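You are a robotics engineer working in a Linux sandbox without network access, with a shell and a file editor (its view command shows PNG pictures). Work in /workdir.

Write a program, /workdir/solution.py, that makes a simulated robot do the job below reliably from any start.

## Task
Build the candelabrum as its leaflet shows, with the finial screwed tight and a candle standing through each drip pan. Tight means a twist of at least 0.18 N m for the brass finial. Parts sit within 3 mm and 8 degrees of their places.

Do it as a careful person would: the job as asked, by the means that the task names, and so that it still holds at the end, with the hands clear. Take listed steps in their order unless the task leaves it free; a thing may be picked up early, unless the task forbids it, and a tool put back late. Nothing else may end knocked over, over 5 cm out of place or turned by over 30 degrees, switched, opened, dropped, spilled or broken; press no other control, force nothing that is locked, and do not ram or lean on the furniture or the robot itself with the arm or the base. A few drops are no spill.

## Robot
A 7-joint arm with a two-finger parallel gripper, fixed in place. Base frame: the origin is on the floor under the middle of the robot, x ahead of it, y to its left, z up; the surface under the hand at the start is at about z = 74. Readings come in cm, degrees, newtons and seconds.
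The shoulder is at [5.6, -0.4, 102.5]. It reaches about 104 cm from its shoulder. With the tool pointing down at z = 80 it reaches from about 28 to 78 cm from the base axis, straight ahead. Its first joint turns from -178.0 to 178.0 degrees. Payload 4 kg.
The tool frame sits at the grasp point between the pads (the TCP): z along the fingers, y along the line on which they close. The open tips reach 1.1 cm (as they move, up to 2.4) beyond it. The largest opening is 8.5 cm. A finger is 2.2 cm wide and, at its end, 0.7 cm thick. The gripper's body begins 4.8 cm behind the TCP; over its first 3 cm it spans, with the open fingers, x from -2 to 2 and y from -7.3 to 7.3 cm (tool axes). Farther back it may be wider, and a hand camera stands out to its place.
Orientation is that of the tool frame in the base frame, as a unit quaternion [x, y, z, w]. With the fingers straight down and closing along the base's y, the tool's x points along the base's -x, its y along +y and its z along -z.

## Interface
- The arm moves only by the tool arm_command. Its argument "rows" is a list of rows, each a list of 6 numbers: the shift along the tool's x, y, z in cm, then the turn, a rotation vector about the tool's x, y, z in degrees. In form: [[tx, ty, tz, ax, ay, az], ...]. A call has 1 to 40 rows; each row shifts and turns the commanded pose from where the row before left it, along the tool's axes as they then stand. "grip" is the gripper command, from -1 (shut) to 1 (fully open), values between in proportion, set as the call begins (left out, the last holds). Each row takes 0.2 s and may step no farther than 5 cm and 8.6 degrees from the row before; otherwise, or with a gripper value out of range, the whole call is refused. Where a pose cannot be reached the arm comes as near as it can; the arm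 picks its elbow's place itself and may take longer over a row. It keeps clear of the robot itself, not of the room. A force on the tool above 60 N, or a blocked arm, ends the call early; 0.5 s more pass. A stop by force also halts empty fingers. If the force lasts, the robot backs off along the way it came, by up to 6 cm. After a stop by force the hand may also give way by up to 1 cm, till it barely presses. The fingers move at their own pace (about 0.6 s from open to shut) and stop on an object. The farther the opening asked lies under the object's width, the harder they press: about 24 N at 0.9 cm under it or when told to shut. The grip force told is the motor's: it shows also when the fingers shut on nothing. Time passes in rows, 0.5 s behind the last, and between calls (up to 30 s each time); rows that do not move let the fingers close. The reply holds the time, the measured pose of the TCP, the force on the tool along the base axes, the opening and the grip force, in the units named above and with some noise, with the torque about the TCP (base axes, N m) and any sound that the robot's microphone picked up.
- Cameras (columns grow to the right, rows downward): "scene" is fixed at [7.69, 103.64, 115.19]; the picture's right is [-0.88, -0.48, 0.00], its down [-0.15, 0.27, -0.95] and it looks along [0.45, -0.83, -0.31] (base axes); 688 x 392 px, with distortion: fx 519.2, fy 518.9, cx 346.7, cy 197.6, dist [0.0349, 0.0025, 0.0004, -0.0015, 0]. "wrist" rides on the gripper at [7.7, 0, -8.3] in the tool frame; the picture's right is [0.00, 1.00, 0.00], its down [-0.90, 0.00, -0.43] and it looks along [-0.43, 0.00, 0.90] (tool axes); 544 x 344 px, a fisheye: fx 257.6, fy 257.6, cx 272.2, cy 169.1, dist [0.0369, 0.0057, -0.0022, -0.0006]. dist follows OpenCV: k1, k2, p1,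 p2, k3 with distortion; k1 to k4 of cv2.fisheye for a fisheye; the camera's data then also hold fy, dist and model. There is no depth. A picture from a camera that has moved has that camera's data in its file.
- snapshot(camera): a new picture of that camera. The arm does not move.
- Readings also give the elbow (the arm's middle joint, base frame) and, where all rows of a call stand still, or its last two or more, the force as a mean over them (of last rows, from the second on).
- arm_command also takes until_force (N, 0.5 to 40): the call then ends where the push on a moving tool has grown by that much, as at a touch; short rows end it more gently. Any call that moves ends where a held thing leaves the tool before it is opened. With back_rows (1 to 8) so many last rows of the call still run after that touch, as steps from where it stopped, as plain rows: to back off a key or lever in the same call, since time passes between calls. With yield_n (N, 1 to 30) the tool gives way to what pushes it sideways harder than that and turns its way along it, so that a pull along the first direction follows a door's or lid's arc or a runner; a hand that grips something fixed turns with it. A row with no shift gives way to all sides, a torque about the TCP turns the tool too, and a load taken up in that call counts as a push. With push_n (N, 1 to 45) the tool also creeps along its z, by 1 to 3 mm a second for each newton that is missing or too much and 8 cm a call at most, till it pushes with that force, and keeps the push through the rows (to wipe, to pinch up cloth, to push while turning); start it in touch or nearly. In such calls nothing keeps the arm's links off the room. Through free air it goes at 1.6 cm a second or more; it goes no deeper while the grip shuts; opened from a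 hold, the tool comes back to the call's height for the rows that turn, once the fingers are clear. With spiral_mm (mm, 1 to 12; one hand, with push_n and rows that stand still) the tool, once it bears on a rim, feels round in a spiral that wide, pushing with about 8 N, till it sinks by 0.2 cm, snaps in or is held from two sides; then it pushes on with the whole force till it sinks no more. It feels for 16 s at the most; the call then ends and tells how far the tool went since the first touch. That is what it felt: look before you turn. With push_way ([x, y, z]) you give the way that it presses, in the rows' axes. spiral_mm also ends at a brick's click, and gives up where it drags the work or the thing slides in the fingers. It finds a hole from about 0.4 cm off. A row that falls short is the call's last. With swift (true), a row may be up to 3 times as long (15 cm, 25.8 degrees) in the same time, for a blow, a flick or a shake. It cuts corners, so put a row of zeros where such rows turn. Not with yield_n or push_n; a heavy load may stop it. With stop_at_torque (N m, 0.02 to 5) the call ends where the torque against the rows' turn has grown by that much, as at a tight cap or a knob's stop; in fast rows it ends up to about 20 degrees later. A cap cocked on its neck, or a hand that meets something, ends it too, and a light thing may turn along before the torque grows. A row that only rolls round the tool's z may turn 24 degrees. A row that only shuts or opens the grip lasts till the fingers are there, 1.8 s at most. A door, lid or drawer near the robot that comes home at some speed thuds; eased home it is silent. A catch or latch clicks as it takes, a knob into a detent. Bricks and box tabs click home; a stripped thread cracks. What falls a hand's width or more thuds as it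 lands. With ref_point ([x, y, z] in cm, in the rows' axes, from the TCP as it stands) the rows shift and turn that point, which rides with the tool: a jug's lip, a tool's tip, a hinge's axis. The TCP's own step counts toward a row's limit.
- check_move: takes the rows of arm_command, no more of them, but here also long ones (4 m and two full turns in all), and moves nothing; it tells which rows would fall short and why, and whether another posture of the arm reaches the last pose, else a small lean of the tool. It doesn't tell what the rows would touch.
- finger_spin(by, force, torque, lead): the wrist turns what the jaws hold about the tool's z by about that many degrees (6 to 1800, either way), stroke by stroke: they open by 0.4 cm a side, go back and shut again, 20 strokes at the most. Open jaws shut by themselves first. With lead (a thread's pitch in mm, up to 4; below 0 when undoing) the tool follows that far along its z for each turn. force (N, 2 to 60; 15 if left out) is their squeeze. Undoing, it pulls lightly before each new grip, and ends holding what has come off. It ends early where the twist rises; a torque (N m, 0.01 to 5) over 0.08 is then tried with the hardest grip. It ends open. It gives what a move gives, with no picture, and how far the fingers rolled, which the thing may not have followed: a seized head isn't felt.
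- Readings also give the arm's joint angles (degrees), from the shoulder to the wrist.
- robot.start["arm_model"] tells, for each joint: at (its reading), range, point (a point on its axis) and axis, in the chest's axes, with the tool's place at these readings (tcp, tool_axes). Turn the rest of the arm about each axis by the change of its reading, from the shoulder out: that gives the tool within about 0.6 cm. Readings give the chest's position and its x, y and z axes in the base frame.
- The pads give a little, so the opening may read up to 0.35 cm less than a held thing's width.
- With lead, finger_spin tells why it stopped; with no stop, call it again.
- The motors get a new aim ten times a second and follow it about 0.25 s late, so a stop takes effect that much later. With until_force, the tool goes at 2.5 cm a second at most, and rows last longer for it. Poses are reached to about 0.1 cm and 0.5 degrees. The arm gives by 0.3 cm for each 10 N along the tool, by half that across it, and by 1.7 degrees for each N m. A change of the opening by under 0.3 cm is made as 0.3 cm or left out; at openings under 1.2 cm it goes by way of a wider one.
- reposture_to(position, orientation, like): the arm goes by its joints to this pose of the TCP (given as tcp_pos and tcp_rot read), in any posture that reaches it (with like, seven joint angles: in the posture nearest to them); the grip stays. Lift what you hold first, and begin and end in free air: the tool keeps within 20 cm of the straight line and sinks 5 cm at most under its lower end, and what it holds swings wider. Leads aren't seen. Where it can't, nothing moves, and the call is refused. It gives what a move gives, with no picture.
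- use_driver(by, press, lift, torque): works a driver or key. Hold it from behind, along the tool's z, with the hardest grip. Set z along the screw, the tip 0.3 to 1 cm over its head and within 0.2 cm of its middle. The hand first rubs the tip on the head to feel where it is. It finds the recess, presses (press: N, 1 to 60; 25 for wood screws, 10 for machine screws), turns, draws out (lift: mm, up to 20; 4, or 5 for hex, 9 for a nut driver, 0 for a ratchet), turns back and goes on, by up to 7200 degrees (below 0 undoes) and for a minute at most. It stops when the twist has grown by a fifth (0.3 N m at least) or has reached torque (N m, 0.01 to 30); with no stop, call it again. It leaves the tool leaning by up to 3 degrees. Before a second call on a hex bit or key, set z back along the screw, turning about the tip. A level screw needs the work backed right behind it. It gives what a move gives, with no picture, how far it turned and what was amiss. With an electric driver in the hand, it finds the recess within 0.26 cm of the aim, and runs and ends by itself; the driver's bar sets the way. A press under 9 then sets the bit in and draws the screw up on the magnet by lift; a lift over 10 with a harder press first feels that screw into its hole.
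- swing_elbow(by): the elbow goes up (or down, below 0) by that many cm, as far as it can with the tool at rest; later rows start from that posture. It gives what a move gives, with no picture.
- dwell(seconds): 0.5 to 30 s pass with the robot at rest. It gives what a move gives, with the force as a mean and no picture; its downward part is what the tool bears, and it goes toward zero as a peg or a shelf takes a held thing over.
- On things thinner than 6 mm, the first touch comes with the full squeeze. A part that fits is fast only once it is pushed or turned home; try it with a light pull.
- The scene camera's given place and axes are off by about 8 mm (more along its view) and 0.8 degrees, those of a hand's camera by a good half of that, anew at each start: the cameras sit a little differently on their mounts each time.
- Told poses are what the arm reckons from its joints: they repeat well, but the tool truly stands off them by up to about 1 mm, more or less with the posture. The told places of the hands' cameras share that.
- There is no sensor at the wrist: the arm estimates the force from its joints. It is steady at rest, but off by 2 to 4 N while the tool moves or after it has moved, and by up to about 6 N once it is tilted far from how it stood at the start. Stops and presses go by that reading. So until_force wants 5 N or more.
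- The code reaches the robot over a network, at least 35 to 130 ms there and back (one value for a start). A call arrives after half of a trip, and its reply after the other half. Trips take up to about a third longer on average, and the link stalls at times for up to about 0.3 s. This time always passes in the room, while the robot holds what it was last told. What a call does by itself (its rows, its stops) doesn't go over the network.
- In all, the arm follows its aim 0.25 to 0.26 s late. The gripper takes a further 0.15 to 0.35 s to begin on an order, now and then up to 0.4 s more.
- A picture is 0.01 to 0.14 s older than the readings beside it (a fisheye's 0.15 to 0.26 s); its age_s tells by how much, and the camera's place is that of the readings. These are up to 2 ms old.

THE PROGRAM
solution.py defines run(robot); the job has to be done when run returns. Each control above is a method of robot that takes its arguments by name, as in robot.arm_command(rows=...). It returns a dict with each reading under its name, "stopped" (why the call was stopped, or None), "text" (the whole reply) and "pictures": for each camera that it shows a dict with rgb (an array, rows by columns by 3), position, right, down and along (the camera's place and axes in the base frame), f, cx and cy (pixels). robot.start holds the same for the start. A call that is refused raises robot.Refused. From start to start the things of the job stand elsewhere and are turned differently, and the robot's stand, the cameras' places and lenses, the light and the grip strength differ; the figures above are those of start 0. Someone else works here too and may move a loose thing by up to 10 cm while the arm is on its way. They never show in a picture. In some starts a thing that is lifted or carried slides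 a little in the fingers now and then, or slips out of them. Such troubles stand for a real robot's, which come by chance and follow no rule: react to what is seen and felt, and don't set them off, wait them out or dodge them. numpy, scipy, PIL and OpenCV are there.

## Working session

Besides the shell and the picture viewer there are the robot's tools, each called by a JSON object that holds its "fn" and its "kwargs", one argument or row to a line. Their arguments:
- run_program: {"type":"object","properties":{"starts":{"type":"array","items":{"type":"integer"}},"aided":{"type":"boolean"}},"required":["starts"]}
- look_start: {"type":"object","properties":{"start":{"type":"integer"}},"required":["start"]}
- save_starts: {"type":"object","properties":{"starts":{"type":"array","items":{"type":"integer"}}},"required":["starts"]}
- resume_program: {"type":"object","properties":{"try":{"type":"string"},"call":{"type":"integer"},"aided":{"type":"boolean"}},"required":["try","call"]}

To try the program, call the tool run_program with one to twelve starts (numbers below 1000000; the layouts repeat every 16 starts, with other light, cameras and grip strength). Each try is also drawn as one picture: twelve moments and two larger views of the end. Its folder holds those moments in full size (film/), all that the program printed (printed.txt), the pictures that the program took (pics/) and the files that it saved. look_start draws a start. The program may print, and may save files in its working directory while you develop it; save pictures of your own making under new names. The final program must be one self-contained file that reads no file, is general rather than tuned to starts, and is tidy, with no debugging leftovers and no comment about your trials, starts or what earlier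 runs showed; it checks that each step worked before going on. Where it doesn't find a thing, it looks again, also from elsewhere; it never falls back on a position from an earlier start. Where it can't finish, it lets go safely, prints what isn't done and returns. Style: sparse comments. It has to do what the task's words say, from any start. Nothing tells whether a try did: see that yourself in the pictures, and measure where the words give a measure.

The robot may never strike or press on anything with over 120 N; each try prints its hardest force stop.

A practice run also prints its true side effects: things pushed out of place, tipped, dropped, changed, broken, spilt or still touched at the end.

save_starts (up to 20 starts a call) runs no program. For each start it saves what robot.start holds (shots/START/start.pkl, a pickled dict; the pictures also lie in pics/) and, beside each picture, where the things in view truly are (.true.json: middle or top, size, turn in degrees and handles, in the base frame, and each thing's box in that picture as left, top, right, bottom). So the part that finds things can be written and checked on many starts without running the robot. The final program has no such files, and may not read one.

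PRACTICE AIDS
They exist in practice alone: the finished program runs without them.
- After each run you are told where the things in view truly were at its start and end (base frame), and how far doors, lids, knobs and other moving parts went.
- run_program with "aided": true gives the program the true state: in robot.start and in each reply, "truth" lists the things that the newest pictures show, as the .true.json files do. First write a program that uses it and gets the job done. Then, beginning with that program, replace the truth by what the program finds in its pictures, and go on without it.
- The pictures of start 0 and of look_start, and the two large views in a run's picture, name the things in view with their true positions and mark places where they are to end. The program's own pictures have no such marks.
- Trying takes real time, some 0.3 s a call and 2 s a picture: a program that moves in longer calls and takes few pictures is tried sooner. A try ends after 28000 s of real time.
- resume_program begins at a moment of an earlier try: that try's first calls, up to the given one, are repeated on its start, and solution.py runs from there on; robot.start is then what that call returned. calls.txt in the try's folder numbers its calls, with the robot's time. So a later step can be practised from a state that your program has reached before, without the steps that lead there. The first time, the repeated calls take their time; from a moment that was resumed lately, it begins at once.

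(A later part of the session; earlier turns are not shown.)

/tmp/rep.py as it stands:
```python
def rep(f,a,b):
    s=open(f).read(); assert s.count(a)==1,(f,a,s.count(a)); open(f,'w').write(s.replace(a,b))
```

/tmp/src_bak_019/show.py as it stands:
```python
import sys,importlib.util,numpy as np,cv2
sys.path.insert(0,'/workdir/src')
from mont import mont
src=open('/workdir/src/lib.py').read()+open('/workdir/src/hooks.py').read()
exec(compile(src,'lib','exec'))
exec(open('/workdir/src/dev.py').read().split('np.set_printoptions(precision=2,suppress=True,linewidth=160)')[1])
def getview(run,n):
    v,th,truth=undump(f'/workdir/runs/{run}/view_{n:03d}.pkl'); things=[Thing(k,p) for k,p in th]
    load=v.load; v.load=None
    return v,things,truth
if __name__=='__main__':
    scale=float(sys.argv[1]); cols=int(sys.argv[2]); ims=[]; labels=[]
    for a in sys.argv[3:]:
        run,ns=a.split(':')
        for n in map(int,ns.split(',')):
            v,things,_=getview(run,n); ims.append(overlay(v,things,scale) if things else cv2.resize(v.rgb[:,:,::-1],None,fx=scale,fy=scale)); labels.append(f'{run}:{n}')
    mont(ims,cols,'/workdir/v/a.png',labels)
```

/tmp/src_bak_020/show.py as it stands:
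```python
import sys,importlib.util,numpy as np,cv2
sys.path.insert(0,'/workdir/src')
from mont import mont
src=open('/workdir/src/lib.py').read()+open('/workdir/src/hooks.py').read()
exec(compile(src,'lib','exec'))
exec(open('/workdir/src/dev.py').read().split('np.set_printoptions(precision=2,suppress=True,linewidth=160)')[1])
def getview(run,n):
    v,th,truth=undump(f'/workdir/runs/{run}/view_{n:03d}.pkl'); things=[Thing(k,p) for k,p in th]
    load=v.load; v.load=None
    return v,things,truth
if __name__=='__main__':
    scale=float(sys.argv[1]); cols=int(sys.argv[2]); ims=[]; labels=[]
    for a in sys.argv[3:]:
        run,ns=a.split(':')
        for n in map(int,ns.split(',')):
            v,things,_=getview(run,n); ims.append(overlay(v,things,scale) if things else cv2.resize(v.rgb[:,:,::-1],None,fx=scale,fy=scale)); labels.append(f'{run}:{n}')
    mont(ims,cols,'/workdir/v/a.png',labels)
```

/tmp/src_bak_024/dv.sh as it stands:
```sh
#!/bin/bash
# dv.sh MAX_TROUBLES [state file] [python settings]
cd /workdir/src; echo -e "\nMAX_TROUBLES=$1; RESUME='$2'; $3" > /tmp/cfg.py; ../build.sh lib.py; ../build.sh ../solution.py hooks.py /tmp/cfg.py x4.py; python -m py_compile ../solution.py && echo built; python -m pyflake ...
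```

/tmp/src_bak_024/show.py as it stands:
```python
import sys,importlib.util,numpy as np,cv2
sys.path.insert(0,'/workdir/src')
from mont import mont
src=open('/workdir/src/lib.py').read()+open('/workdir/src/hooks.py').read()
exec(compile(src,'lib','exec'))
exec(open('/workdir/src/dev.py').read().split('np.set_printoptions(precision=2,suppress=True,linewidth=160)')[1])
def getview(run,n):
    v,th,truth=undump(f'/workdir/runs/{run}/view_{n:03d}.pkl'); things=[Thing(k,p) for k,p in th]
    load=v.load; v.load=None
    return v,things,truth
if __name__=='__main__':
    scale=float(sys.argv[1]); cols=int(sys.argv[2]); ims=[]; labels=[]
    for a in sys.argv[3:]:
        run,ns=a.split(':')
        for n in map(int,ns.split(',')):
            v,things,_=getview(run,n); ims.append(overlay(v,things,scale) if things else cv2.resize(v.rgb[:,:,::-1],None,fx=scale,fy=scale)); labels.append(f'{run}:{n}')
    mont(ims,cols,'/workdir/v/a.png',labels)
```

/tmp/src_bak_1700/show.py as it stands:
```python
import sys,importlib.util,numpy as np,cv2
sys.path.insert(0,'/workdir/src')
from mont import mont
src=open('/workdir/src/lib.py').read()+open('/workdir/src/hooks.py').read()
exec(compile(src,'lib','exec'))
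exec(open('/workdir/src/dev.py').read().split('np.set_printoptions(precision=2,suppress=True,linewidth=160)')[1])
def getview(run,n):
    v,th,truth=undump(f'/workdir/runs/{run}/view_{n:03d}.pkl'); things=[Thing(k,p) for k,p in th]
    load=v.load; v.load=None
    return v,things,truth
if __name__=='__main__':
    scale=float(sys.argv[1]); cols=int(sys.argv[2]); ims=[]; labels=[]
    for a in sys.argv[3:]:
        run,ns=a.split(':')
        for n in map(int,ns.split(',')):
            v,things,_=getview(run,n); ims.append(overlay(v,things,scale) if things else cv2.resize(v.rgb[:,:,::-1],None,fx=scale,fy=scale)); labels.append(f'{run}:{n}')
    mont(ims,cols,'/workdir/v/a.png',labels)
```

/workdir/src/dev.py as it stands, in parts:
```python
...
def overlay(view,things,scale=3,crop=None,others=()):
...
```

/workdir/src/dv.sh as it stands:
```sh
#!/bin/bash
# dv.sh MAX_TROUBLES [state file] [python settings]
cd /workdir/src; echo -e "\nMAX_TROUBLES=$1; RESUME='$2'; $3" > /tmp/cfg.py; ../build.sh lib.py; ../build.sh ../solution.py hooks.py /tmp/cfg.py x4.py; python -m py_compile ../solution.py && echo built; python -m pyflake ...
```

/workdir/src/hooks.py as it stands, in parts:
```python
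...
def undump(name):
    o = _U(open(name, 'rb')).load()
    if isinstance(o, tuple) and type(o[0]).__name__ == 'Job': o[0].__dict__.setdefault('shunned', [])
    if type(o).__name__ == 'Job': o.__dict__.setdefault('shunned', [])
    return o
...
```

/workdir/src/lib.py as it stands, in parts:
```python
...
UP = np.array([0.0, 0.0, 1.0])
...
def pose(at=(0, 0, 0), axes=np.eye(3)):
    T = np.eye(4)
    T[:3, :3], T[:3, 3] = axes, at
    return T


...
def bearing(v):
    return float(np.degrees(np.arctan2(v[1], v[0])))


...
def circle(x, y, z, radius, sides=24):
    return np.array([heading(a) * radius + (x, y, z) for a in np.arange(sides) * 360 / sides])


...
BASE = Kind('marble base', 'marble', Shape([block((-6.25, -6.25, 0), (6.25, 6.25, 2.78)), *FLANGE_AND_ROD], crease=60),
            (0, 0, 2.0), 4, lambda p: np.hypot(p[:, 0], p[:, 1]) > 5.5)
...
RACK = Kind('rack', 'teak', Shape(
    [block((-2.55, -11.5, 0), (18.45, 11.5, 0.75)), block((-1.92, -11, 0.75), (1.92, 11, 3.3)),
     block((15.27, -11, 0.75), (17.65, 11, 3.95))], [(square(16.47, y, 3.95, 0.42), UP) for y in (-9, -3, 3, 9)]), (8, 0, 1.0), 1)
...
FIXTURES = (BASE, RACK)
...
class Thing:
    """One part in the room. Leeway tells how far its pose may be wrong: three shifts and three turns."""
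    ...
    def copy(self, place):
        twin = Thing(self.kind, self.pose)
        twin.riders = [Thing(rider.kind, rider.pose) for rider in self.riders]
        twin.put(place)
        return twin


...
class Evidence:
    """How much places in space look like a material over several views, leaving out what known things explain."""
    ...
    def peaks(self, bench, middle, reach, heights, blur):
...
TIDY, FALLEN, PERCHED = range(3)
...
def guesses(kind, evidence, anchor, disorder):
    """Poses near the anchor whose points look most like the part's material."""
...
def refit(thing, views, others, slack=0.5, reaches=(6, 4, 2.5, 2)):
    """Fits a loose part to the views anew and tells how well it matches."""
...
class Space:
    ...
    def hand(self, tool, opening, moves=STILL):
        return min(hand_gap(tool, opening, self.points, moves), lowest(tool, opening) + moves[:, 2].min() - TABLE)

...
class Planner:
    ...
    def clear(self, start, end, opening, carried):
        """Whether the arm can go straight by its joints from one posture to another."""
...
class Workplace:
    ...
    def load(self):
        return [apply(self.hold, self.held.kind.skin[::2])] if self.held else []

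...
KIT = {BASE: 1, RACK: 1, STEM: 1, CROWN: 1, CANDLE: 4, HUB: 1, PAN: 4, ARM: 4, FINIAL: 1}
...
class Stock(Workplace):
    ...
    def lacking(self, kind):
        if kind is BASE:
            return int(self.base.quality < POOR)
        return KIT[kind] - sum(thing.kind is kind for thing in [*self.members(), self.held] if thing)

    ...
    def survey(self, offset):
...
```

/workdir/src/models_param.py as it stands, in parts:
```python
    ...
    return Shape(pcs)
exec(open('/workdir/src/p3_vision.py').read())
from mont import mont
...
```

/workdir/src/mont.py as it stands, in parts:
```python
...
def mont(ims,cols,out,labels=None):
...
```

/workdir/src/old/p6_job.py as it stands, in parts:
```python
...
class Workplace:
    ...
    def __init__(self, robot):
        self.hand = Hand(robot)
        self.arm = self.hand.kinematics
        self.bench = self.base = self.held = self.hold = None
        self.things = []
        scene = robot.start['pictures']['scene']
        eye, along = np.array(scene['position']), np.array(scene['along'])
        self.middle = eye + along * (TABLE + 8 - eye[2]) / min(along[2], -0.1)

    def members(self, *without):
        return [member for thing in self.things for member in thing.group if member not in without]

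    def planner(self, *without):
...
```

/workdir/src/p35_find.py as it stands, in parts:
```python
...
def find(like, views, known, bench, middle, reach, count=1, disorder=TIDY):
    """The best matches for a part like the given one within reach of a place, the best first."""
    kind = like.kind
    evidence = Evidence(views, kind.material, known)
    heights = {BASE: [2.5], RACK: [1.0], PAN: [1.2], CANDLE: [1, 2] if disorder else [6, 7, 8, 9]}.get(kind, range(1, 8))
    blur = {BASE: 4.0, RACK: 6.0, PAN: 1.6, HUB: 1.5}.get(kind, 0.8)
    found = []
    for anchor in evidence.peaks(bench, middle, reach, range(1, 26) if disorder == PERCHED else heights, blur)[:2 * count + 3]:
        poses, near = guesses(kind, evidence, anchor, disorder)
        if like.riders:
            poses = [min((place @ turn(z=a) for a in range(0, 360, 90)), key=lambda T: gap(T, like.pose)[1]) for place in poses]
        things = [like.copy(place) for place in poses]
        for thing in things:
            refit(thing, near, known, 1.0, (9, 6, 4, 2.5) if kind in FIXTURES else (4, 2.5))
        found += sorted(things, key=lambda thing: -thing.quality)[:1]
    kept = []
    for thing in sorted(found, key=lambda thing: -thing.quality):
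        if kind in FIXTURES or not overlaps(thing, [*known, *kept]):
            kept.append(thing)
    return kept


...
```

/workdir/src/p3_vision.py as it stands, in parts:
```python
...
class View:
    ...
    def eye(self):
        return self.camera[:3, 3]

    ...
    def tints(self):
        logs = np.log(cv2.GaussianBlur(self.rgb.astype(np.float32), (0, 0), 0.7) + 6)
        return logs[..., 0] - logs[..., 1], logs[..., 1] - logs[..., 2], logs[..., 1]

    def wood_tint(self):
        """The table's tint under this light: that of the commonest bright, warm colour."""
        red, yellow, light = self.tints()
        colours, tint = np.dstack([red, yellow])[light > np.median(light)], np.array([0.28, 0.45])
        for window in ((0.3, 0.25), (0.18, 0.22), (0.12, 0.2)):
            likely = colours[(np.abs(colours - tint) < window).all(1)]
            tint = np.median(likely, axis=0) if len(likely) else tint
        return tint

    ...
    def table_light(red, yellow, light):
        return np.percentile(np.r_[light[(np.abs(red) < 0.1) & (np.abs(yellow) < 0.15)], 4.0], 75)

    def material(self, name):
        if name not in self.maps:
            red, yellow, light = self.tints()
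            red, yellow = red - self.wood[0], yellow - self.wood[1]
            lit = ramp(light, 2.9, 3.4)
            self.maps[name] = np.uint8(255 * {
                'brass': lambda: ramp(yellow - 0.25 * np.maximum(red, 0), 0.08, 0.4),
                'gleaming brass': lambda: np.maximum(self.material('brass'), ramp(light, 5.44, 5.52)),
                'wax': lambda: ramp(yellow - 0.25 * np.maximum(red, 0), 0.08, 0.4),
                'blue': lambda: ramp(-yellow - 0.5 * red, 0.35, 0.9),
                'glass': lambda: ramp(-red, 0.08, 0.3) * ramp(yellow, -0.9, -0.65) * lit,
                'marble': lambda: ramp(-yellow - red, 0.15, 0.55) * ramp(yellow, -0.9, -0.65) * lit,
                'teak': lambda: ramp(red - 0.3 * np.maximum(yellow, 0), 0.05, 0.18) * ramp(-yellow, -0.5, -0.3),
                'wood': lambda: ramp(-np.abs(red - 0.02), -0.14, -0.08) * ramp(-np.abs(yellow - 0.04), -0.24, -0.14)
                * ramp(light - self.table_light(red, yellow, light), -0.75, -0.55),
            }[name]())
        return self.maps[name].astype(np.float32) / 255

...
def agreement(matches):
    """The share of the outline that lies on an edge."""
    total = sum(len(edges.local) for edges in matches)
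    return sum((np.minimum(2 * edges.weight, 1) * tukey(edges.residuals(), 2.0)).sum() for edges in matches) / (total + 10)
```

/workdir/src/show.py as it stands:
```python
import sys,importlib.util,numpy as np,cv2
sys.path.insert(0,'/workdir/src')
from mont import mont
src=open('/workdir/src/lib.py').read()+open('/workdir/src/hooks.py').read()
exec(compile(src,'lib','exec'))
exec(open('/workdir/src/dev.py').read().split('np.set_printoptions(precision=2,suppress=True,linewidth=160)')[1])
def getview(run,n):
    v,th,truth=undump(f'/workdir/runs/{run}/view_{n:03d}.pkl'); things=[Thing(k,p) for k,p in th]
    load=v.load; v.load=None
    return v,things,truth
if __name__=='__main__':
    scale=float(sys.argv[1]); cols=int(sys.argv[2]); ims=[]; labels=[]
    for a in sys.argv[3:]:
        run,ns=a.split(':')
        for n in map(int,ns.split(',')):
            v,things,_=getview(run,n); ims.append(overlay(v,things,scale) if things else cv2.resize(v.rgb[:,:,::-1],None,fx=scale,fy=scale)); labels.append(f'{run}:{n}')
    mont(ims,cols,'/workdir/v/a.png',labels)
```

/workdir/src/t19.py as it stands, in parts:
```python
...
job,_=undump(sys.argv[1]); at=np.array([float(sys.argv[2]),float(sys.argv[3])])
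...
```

```bash
cd /workdir/src; python - <<'E'
import pickle,numpy as np
np.set_printoptions(precision=2,suppress=True,linewidth=200)
ramp=lambda v,a,b:np.clip((v-a)/(b-a),0,1)
data=pickle.load(open('/tmp/teak.pkl','rb'))
fs={'old':lambda r,y,l:ramp(r-0.3*np.maximum(y,0),0.05,0.18)*ramp(-y,-0.5,-0.3),
 'a':lambda r,y,l:ramp(r-0.4*y,0.04,0.12)*ramp(-np.abs(y-0.05),-0.45,-0.28),
 'b':lambda r,y,l:ramp(r-0.35*y,0.04,0.12)*ramp(-np.abs(y-0.05),-0.45,-0.28),
 'c':lambda r,y,l:ramp(r-0.45*y,0.04,0.11)*ramp(-np.abs(y-0.05),-0.45,-0.28)}
for n,f in fs.items():
  for off in (0,-0.025,0.025):
    a=np.array([[f(*(X+[off,0,0]+(0.04*np.array([1,1,0]) if run=='025_start52' else 0)).T).mean() for X in d[:2]] for run,d in data.items()])
    print(n,off,'rack',np.percentile(a[:,0],[0,50,100]),'table',np.percentile(a[:,1],[0,50,100]))
E
cat > t26.py <<'E'
import sys,glob,re,time; sys.path.insert(0,'/workdir/src'); args=sys.argv[1:]; sys.argv=['x']
from show import *
exec(args[0]); gain=np.array(eval(args[1]))
for run in args[2:]:
    d='/workdir/runs/'+run
    st=sorted(int(re.findall(r'state_(\d+)',f)[0]) for f in glob.glob(d+'/state_*.pkl'))
    ref,_=undump(f'{d}/state_{st[0]}.pkl'); job,_=undump(f'{d}/state_{st[0]}.pkl')
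    job.things,job.base,job.hand.wood=[],Thing(BASE),None; job.disorders=(TIDY,); job.backdrop=np.zeros((0,3)); job.hand.lens.error=np.eye(4); job.hand.lens.masks.clear()
    def gv(n):
        v=getview(run,n)[0]; v.lens=job.hand.lens; v.rgb=np.uint8(np.clip(v.rgb*gain,0,255)); v.wood=v.wood_tint() if job.hand.wood is None else job.hand.wood; return v
    job.sweep=lambda o:[gv(n) for n in range(1,11)]; job.views_of=lambda p:[gv(n) for n in range(11,14)]
    try: job.survey(0)
    except Trouble as t: print(run,t); continue
    far=[t.kind.name for t in job.things if min([np.linalg.norm(t.centre-u.centre) for u in ref.things if u.kind is t.kind],default=9)>0.7]
    q=lambda k:min([t.quality for t in job.things if t.kind is k],default=0)
    print(run,'lack',[(k.name,job.lacking(k)) for k in KIT if job.lacking(k)],'far',far,'rack %.2f'%q(RACK),'clutter',(job.bench.heights>0).sum(),(ref.bench.heights>0).sum(),flush=True)
E
R=$(cd ../runs; ls -d 025_* 021_*); time (python t26.py "" "(1,1,1)" $(echo $R | cut -d' ' -f1-8) > /tmp/o1 & python t26.py "" "(1,1,1)" $(echo $R | cut -d' ' -f9-16) > /tmp/o2; wait); cat /tmp/o1 /tmp/o2
```

```text
old 0 rack [0.41 0.57 0.71] table [0. 0. 0.]
old -0.025 rack [0.25 0.39 0.53] table [0. 0. 0.]
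old 0.025 rack [0.58 0.74 0.87] table [0.   0.01 0.04]
a 0 rack [0.87 0.93 0.97] table [0.   0.   0.01]
a -0.025 rack [0.62 0.76 0.88] table [0. 0. 0.]
a 0.025 rack [0.96 0.98 0.99] table [0.01 0.04 0.1 ]
b 0 rack [0.85 0.92 0.97] table [0.   0.   0.01]
b -0.025 rack [0.61 0.77 0.88] table [0. 0. 0.]
b 0.025 rack [0.95 0.98 0.99] table [0.01 0.05 0.11]
c 0 rack [0.91 0.96 0.98] table [0.   0.   0.01]
c -0.025 rack [0.71 0.83 0.92] table [0. 0. 0.]
c 0.025 rack [0.97 0.99 0.99] table [0.01 0.04 0.1 ]
021_start23 lack [] far [] rack 0.69 clutter 1706 1706
021_start30 lack [] far [] rack 0.78 clutter 1240 1240
021_start32 lack [] far [] rack 0.77 clutter 1407 1407
021_start38 lack [] far [] rack 0.69 clutter 1429 1428
021_start42 lack [] far [] rack 0.77 clutter 1461 1461
021_start43 lack [] far [] rack 0.77 clutter 1347 1353
021_start45 lack [] far [] rack 0.78 clutter 1332 1335
021_start47 lack [] far [] rack 0.75 clutter 1304 1304
025_start48 lack [] far [] rack 0.79 clutter 1461 1461
025_start49 lack [] far [] rack 0.84 clutter 1590 1590
025_start50 lack [('rack', 1), ('candle', 4), ('arm', 1)] far [] rack 0.00 clutter 1873 1333
025_start51 lack [] far [] rack 0.75 clutter 1318 1320
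025_start52 lack [] far ['rack', 'candle', 'candle', 'candle', 'candle'] rack 0.83 clutter 1391 1975
025_start53 the marble base was not found
025_start54 lack [] far [] rack 0.75 clutter 1349 1349
025_start55 lack [] far [] rack 0.79 clutter 1702 1702
real	1m51.186s
user	3m31.449s
sys	0m3.286s
```

```bash
cd /workdir/src; python - <<'E'
exec(open('/tmp/rep.py').read())
rep('p3_vision.py',"ramp(red - 0.3 * np.maximum(yellow, 0), 0.05, 0.18) * ramp(-yellow, -0.5, -0.3),","ramp(red - 0.45 * yellow, 0.04, 0.11) * ramp(-np.abs(yellow - 0.05), -0.45, -0.28),")
rep('p3_vision.py',"* ramp(light - self.table_light(red, yellow, light), -0.75, -0.55),","* ramp(light - self.table_light(red, yellow, light), -0.75, -0.55) * ramp(0.45 * yellow - red, -0.12, -0.08),")
E
./dv.sh 14 "" ""; R=$(cd ../runs; ls -d 025_* 021_* 020_* 019_*); time (python t26.py "" "(1,1,1)" $(echo $R | cut -d' ' -f1-16) > /tmp/o1 & python t26.py "" "(1,1,1)" $(echo $R | cut -d' ' -f17-32) > /tmp/o2; wait); cat /tmp/o1 /tmp/o2
```

```text
built
019_start16 lack [] far [] rack 0.77 clutter 1214 1187
019_start22 lack [] far [] rack 0.75 clutter 1507 1443
019_start25 lack [] far [] rack 0.77 clutter 1424 1374
019_start26 lack [] far [] rack 0.79 clutter 1446 1410
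019_start27 lack [('rack', 1), ('candle', 4), ('arm', 1)] far [] rack 0.00 clutter 2154 1559
019_start28 lack [] far [] rack 0.78 clutter 1449 1435
019_start29 lack [] far [] rack 0.71 clutter 1242 1228
019_start31 lack [] far [] rack 0.79 clutter 1402 1384
020_start17 the marble base was not found
020_start18 lack [('hub', 1)] far [] rack 0.79 clutter 1466 1394
020_start19 lack [] far [] rack 0.70 clutter 1409 1387
020_start20 lack [] far [] rack 0.77 clutter 1458 1488
020_start21 lack [('drip pan', 1), ('arm', 1)] far [] rack 0.79 clutter 1890 1592
020_start24 lack [] far [] rack 0.80 clutter 1499 1493
020_start41 lack [] far [] rack 0.75 clutter 1458 1449
020_start44 lack [] far [] rack 0.73 clutter 1662 1653
021_start23 lack [] far [] rack 0.71 clutter 1732 1706
021_start30 lack [] far [] rack 0.76 clutter 1251 1240
021_start32 lack [] far [] rack 0.75 clutter 1448 1407
021_start38 lack [] far [] rack 0.71 clutter 1479 1428
021_start42 lack [] far [] rack 0.73 clutter 1491 1461
021_start43 lack [] far [] rack 0.76 clutter 1385 1353
021_start45 lack [] far [] rack 0.77 clutter 1362 1335
021_start47 lack [] far [] rack 0.77 clutter 1326 1304
025_start48 lack [] far [] rack 0.78 clutter 1501 1461
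025_start49 lack [] far [] rack 0.83 clutter 1649 1590
025_start50 lack [] far [] rack 0.77 clutter 1383 1333
025_start51 lack [] far [] rack 0.74 clutter 1363 1320
025_start52 lack [] far ['rack', 'candle', 'candle', 'candle', 'candle'] rack 0.79 clutter 1404 1975
025_start53 the marble base was not found
025_start54 lack [] far [] rack 0.74 clutter 1408 1349
025_start55 lack [] far [] rack 0.77 clutter 1766 1702
real	4m27.759s
user	8m35.114s
sys	0m6.682s
```

```bash
cd /workdir/src; for r in 019_start27 020_start18 020_start21; do grep "  look\|STOCK" ../runs/$r/log.txt | grep -B1 -m1 STOCK | tr '\n' ' '; echo; done; cat > /tmp/t23.py <<'E'
import sys; sys.path.insert(0,'/workdir/src'); sys.argv=['x']
from show import *
import glob,re
run='019_start27'
st=sorted(int(re.findall(r'state_(\d+)',f)[0]) for f in glob.glob(f'/workdir/runs/{run}/state_*.pkl'))
job,_=undump(f'/workdir/runs/{run}/state_{st[0]}.pkl')
def gv(n):
    v=getview(run,n)[0]; v.lens,v.wood=job.hand.lens,job.hand.wood; return v
rack=next(t for t in job.things if t.kind is RACK); print(rack.centre,bearing(rack.pose[:3,0]),rack.quality,job.base.centre)
views=[gv(n) for n in range(1,14)]
ev=Evidence(views,'teak',[job.base])
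P=ev.peaks(job.bench,job.middle,75,[1.0],6.0)[:6]; print(P)
poses,near=guesses(RACK,ev,P[0],TIDY); print([views.index(v)+1 for v in near])
for p in poses:
    t=Thing(RACK,p); print(t.centre,bearing(p[:3,0]),end=' -> '); refit(t,near,[job.base],1.0,(9,6,4,2.5)); print(t.centre,bearing(t.pose[:3,0]),t.quality,agreement(t.matches))
ims=[]
for v in near[:4]:
    ims+= [overlay(v,[rack],1),np.dstack([np.uint8(255*v.material(m)) for m in ('wood','wax','teak')])]
mont(ims,4,'/workdir/v/a.png',['']*8)
E
python /tmp/t23.py
```

```text
[43|3]   look 13 [43|16] STOCK lacking [] 
[77|22]   look 22 [77|23] STOCK lacking [] 
[87|21]   look 26 [87|24] STOCK lacking [] 
[66.13 14.68 74.99] 83.92729705637979 0.769413213811601 [ 68.84 -13.63  75.99]
[[ 64.44  19.36  75.  ]
 [ 59.44 -68.64  75.  ]]
[10, 1, 2, 12, 3]
[66.09 16.01 75.  ] -7.022160428552554 -> [65.26 15.75 75.  ] -6.159115975541954 0.2303548780815712 0.30873753576221613
[66.09 16.01 75.  ] 82.97783957144743 -> [66.12 14.68 74.99] 83.89419597170992 0.7476777897076782 0.7476777897076782
[66.09 16.01 75.  ] 172.97783957144745 -> [65.14 15.76 75.  ] 174.0039012398618 0.23752414629160418 0.31921445877178284
[66.09 16.01 75.  ] -97.02216042855257 -> [66.25 15.95 75.  ] -96.14797038569911 0.3178603629414938 0.4318812146961932
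```

View /workdir/v/a.png

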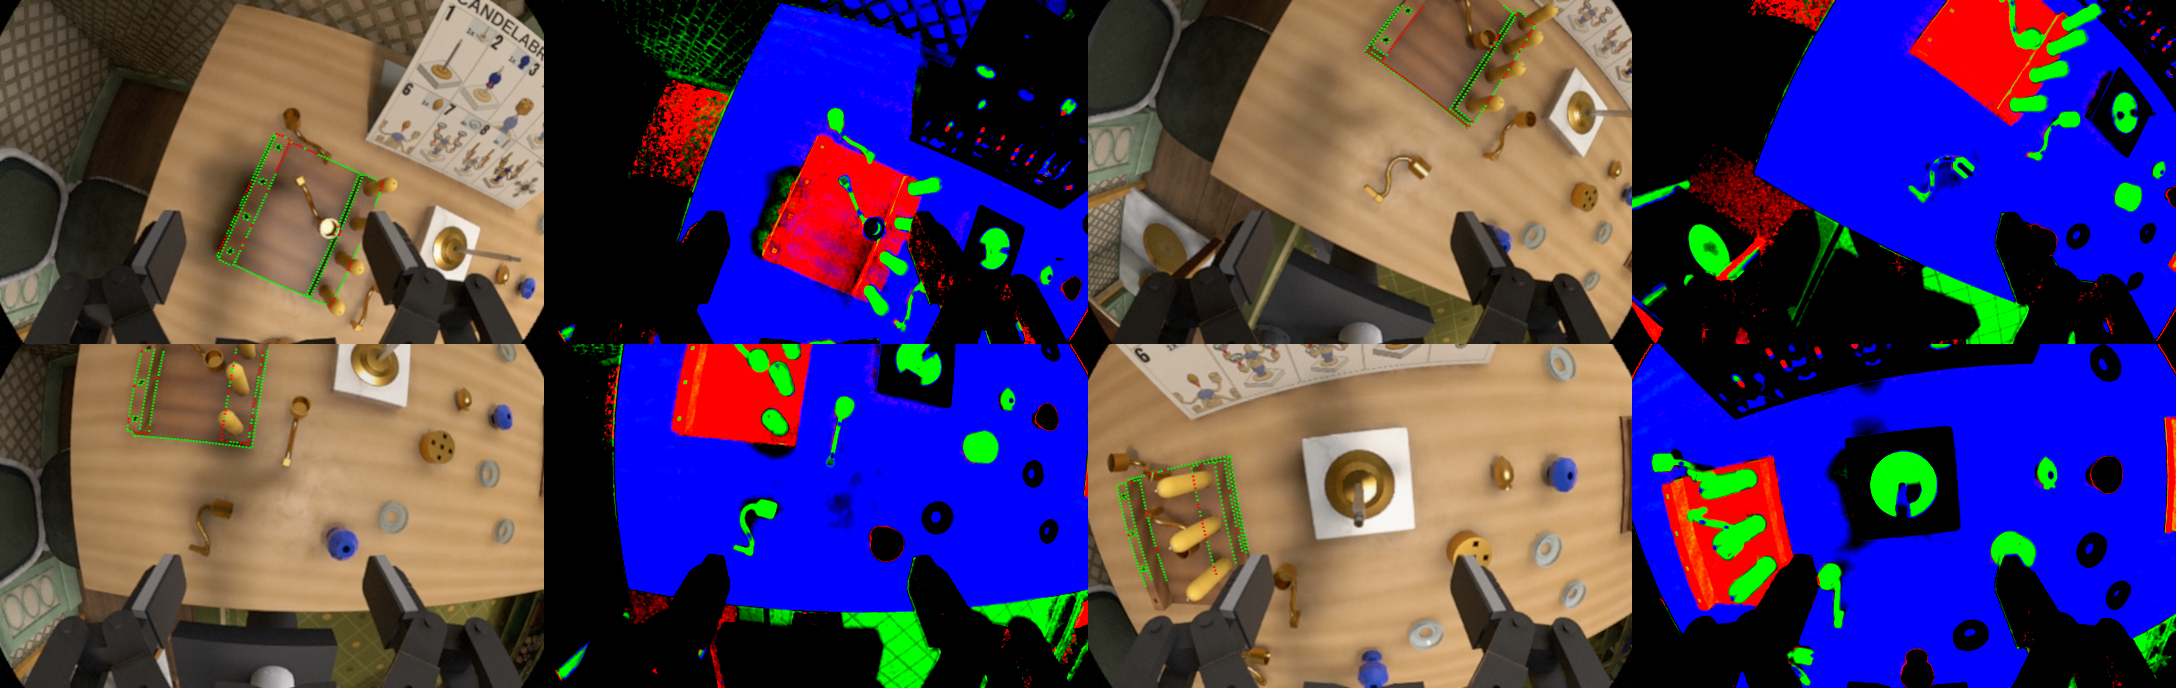

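```bash
cd /workdir/src; python - <<'E'
exec(open('/tmp/rep.py').read())
rep('p35_find.py','''        things = [like.copy(place) for place in poses]
        for thing in things:
            refit(thing, near, known, 1.0, (9, 6, 4, 2.5) if kind in FIXTURES else (4, 2.5))
''','''        things = []
        for nudge in [0 * UP, *circle(0, 0, 0, 1.5, 6 * (kind in FIXTURES))]:
            for place in poses:
                things.append(like.copy(pose(nudge) @ place))
                refit(things[-1], near, known, 1.0, (9, 6, 4, 2.5) if kind in FIXTURES else (4, 2.5))
            if not 0.2 < max((thing.quality for thing in things), default=0) < 0.6:
                break
''')
E
./dv.sh 14 "" ""; R="019_start27 019_start16 019_start29 020_start19 021_start23 021_start38 025_start50 025_start52"; time (python t26.py "" "(0.85,1,1.1)" $R > /tmp/o1 & python t26.py "" "(1.1,0.95,0.82)" $R > /tmp/o2; wait;  python t26.py "" "(1,1,1)" 019_start27); cat /tmp/o1 /tmp/o2
```

```text
built
019_start27 lack [] far [] rack 0.77 clutter 1573 1559
019_start27 lack [] far [] rack 0.76 clutter 1582 1559
019_start16 lack [] far [] rack 0.76 clutter 1214 1187
019_start29 lack [] far [] rack 0.72 clutter 1242 1228
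020_start19 lack [] far [] rack 0.70 clutter 1413 1387
021_start23 lack [] far [] rack 0.71 clutter 1734 1706
021_start38 lack [] far [] rack 0.70 clutter 1479 1428
025_start50 lack [] far [] rack 0.77 clutter 1368 1333
025_start52 lack [] far ['rack', 'candle', 'candle', 'candle', 'candle'] rack 0.79 clutter 1426 1975
019_start27 lack [] far [] rack 0.76 clutter 1561 1559
019_start16 lack [] far [] rack 0.77 clutter 1214 1187
019_start29 lack [] far [] rack 0.71 clutter 1251 1228
020_start19 lack [] far [] rack 0.70 clutter 1406 1387
021_start23 lack [] far [] rack 0.70 clutter 2013 1706
021_start38 lack [] far [] rack 0.70 clutter 1469 1428
025_start50 lack [] far [] rack 0.77 clutter 1375 1333
025_start52 lack [] far ['rack', 'candle', 'candle', 'candle', 'candle'] rack 0.80 clutter 1414 1975
real	3m42.741s
user	6m43.485s
sys	0m5.292s
```

```bash
cd /workdir/src; R="019_start27 019_start16 019_start29 020_start19 021_start23 021_start38 025_start50 025_start52 025_start54 025_start49"; time (python t26.py "" "(0.62,0.62,0.62)" $R > /tmp/o1 & python t26.py "" "(1.3,1.3,1.3)" $R > /tmp/o2; wait); cat /tmp/o1 /tmp/o2; python - <<'E'
import sys; sys.path.insert(0,'/workdir/src'); sys.argv=['x']
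from show import *
out=[]
for run in pickle.load(open('/tmp/teak.pkl','rb')):
    v=getview(run,3)[0]; r,y,l=v.tints(); w=v.wood_tint(); out.append(np.exp(v.table_light(r-w[0],y-w[1],l))-6)
print(np.sort(out).round())
E
```

```text
019_start27 lack [] far [] rack 0.74 clutter 1558 1559
019_start16 lack [] far [] rack 0.74 clutter 1200 1187
019_start29 lack [] far [] rack 0.68 clutter 1247 1228
020_start19 lack [] far [] rack 0.67 clutter 1405 1387
021_start23 lack [] far [] rack 0.67 clutter 1722 1706
021_start38 lack [('finial', 1)] far [] rack 0.67 clutter 1464 1428
025_start50 lack [] far [] rack 0.74 clutter 1435 1333
025_start52 lack [] far ['rack', 'candle', 'candle', 'candle', 'candle'] rack 0.76 clutter 1391 1975
025_start54 lack [('arm', 1)] far [] rack 0.71 clutter 1414 1349
025_start49 lack [] far [] rack 0.80 clutter 1638 1590
019_start27 lack [] far [] rack 0.78 clutter 1571 1559
019_start16 lack [] far [] rack 0.78 clutter 1215 1187
019_start29 lack [('crown', 1), ('drip pan', 2), ('finial', 1)] far [] rack 0.70 clutter 622 1228
020_start19 lack [('drip pan', 2), ('finial', 1)] far [] rack 0.74 clutter 845 1387
021_start23 lack [('stem', 1), ('crown', 1), ('hub', 1), ('drip pan', 3), ('finial', 1)] far [] rack 0.53 clutter 181 1706
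021_start38 lack [] far [] rack 0.71 clutter 1481 1428
025_start50 lack [] far [] rack 0.77 clutter 1392 1333
025_start52 lack [] far ['rack', 'candle', 'candle', 'candle', 'candle'] rack 0.80 clutter 1415 1975
025_start54 the marble base was not found
025_start49 lack [('drip pan', 4)] far [] rack 0.83 clutter 803 1590
[118. 132. 137. 137. 139. 140. 140. 142. 143. 146. 146. 149. 149. 151. 152. 153. 154. 154. 157. 158. 158. 159. 160. 161. 162. 163. 163. 163. 165. 173. 175. 182.]
real	4m6.536s
user	7m34.115s
sys	0m5.959s
```

```bash
cd /workdir/src; python - <<'E'
exec(open('/tmp/rep.py').read())
rep('p3_vision.py','''        colours, tint = np.dstack([red, yellow])[light > np.median(light)], np.array([0.28, 0.45])
''','''        usable = ~self.overexposed()
        colours = np.dstack([red, yellow])[usable & (light > np.median(light[usable]))]
        tint = np.array([0.28, 0.45])
''')
rep('p3_vision.py','''    def wood_tint(self):
''','''    def overexposed(self):
        """The pixels whose red is cut off, so that they look less red than they are."""
        return cv2.blur(self.rgb[..., 0], (3, 3)) > 249

    def wood_tint(self):
''')
rep('p3_vision.py','''            lit = ramp(light, 2.9, 3.4)
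''','''            red[self.overexposed() & (np.abs(yellow) < 0.15) & (red < 0)] = 0
            lit = ramp(light, 2.9, 3.4)
''')
E
./dv.sh 14 "" ""; R="019_start29 020_start19 021_start23 025_start54 025_start49"; time (python t26.py "" "(1.15,1.15,1.15)" $R > /tmp/o1 & python t26.py "" "(1.3,1.3,1.3)" $R > /tmp/o2; wait); cat /tmp/o1 /tmp/o2; python - <<'E'
import sys; sys.path.insert(0,'/workdir/src'); sys.argv=['x']
from show import *
out=[]
for run in pickle.load(open('/tmp/teak.pkl','rb')):
    vs=[getview(run,n)[0] for n in (2,3,4,12)]
    out.append((np.mean([v.overexposed().mean() for v in vs]),run))
print([(round(float(a),3),b) for a,b in sorted(out)[-6:]])
E
```

```text
built
019_start29 lack [] far [] rack 0.71 clutter 1253 1228
020_start19 lack [] far [] rack 0.73 clutter 1448 1387
021_start23 lack [] far [] rack 0.71 clutter 1740 1706
025_start54 lack [('drip pan', 1)] far [] rack 0.74 clutter 1426 1349
025_start49 lack [] far [] rack 0.84 clutter 1650 1590
019_start29 lack [('drip pan', 1)] far [] rack 0.70 clutter 1258 1228
020_start19 lack [] far [] rack 0.76 clutter 1447 1387
021_start23 lack [('drip pan', 1)] far [] rack 0.69 clutter 1756 1706
025_start54 lack [('drip pan', 1)] far [] rack 0.69 clutter 1419 1349
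025_start49 lack [('drip pan', 3)] far [] rack 0.83 clutter 1678 1590
[(0.013, '020_start44'), (0.017, '021_start30'), (0.017, '021_start23'), (0.018, '020_start19'), (0.037, '025_start49'), (0.048, '025_start54')]
real	2m13.035s
user	4m16.747s
sys	0m3.461s
```

```bash
cd /workdir/src; (python t26.py "" "(1,1,1)" 025_start54 025_start49 025_start48 > /tmp/o1 & python smoke.py 2>&1 | cut -c1-150 > /tmp/o2; wait); cat /tmp/o1 /tmp/o2; df -h /workdir | tail -1
```

```text
025_start54 lack [] far [] rack 0.74 clutter 1400 1349
025_start49 lack [] far [] rack 0.83 clutter 1649 1590
025_start48 lack [] far [] rack 0.78 clutter 1500 1461
advance Trouble the finial does not go home
False 7
advance2 None
unscrew Trouble the finial does not screw down
retire None
inspect Trouble the finished piece does not look right
recover None
coax None
candle Trouble the candle does not go home
drag Trouble the arm lay too tight to be grasped
rec None
['marble base', 'rack', 'crown', 'candle', 'candle', 'candle', 'candle', 'drip pan', 'drip pan', 'drip pan', 'drip pan', 'finial', 'arm', 'arm']
/dev/vda        252G  9.0G   73G  12% /
```

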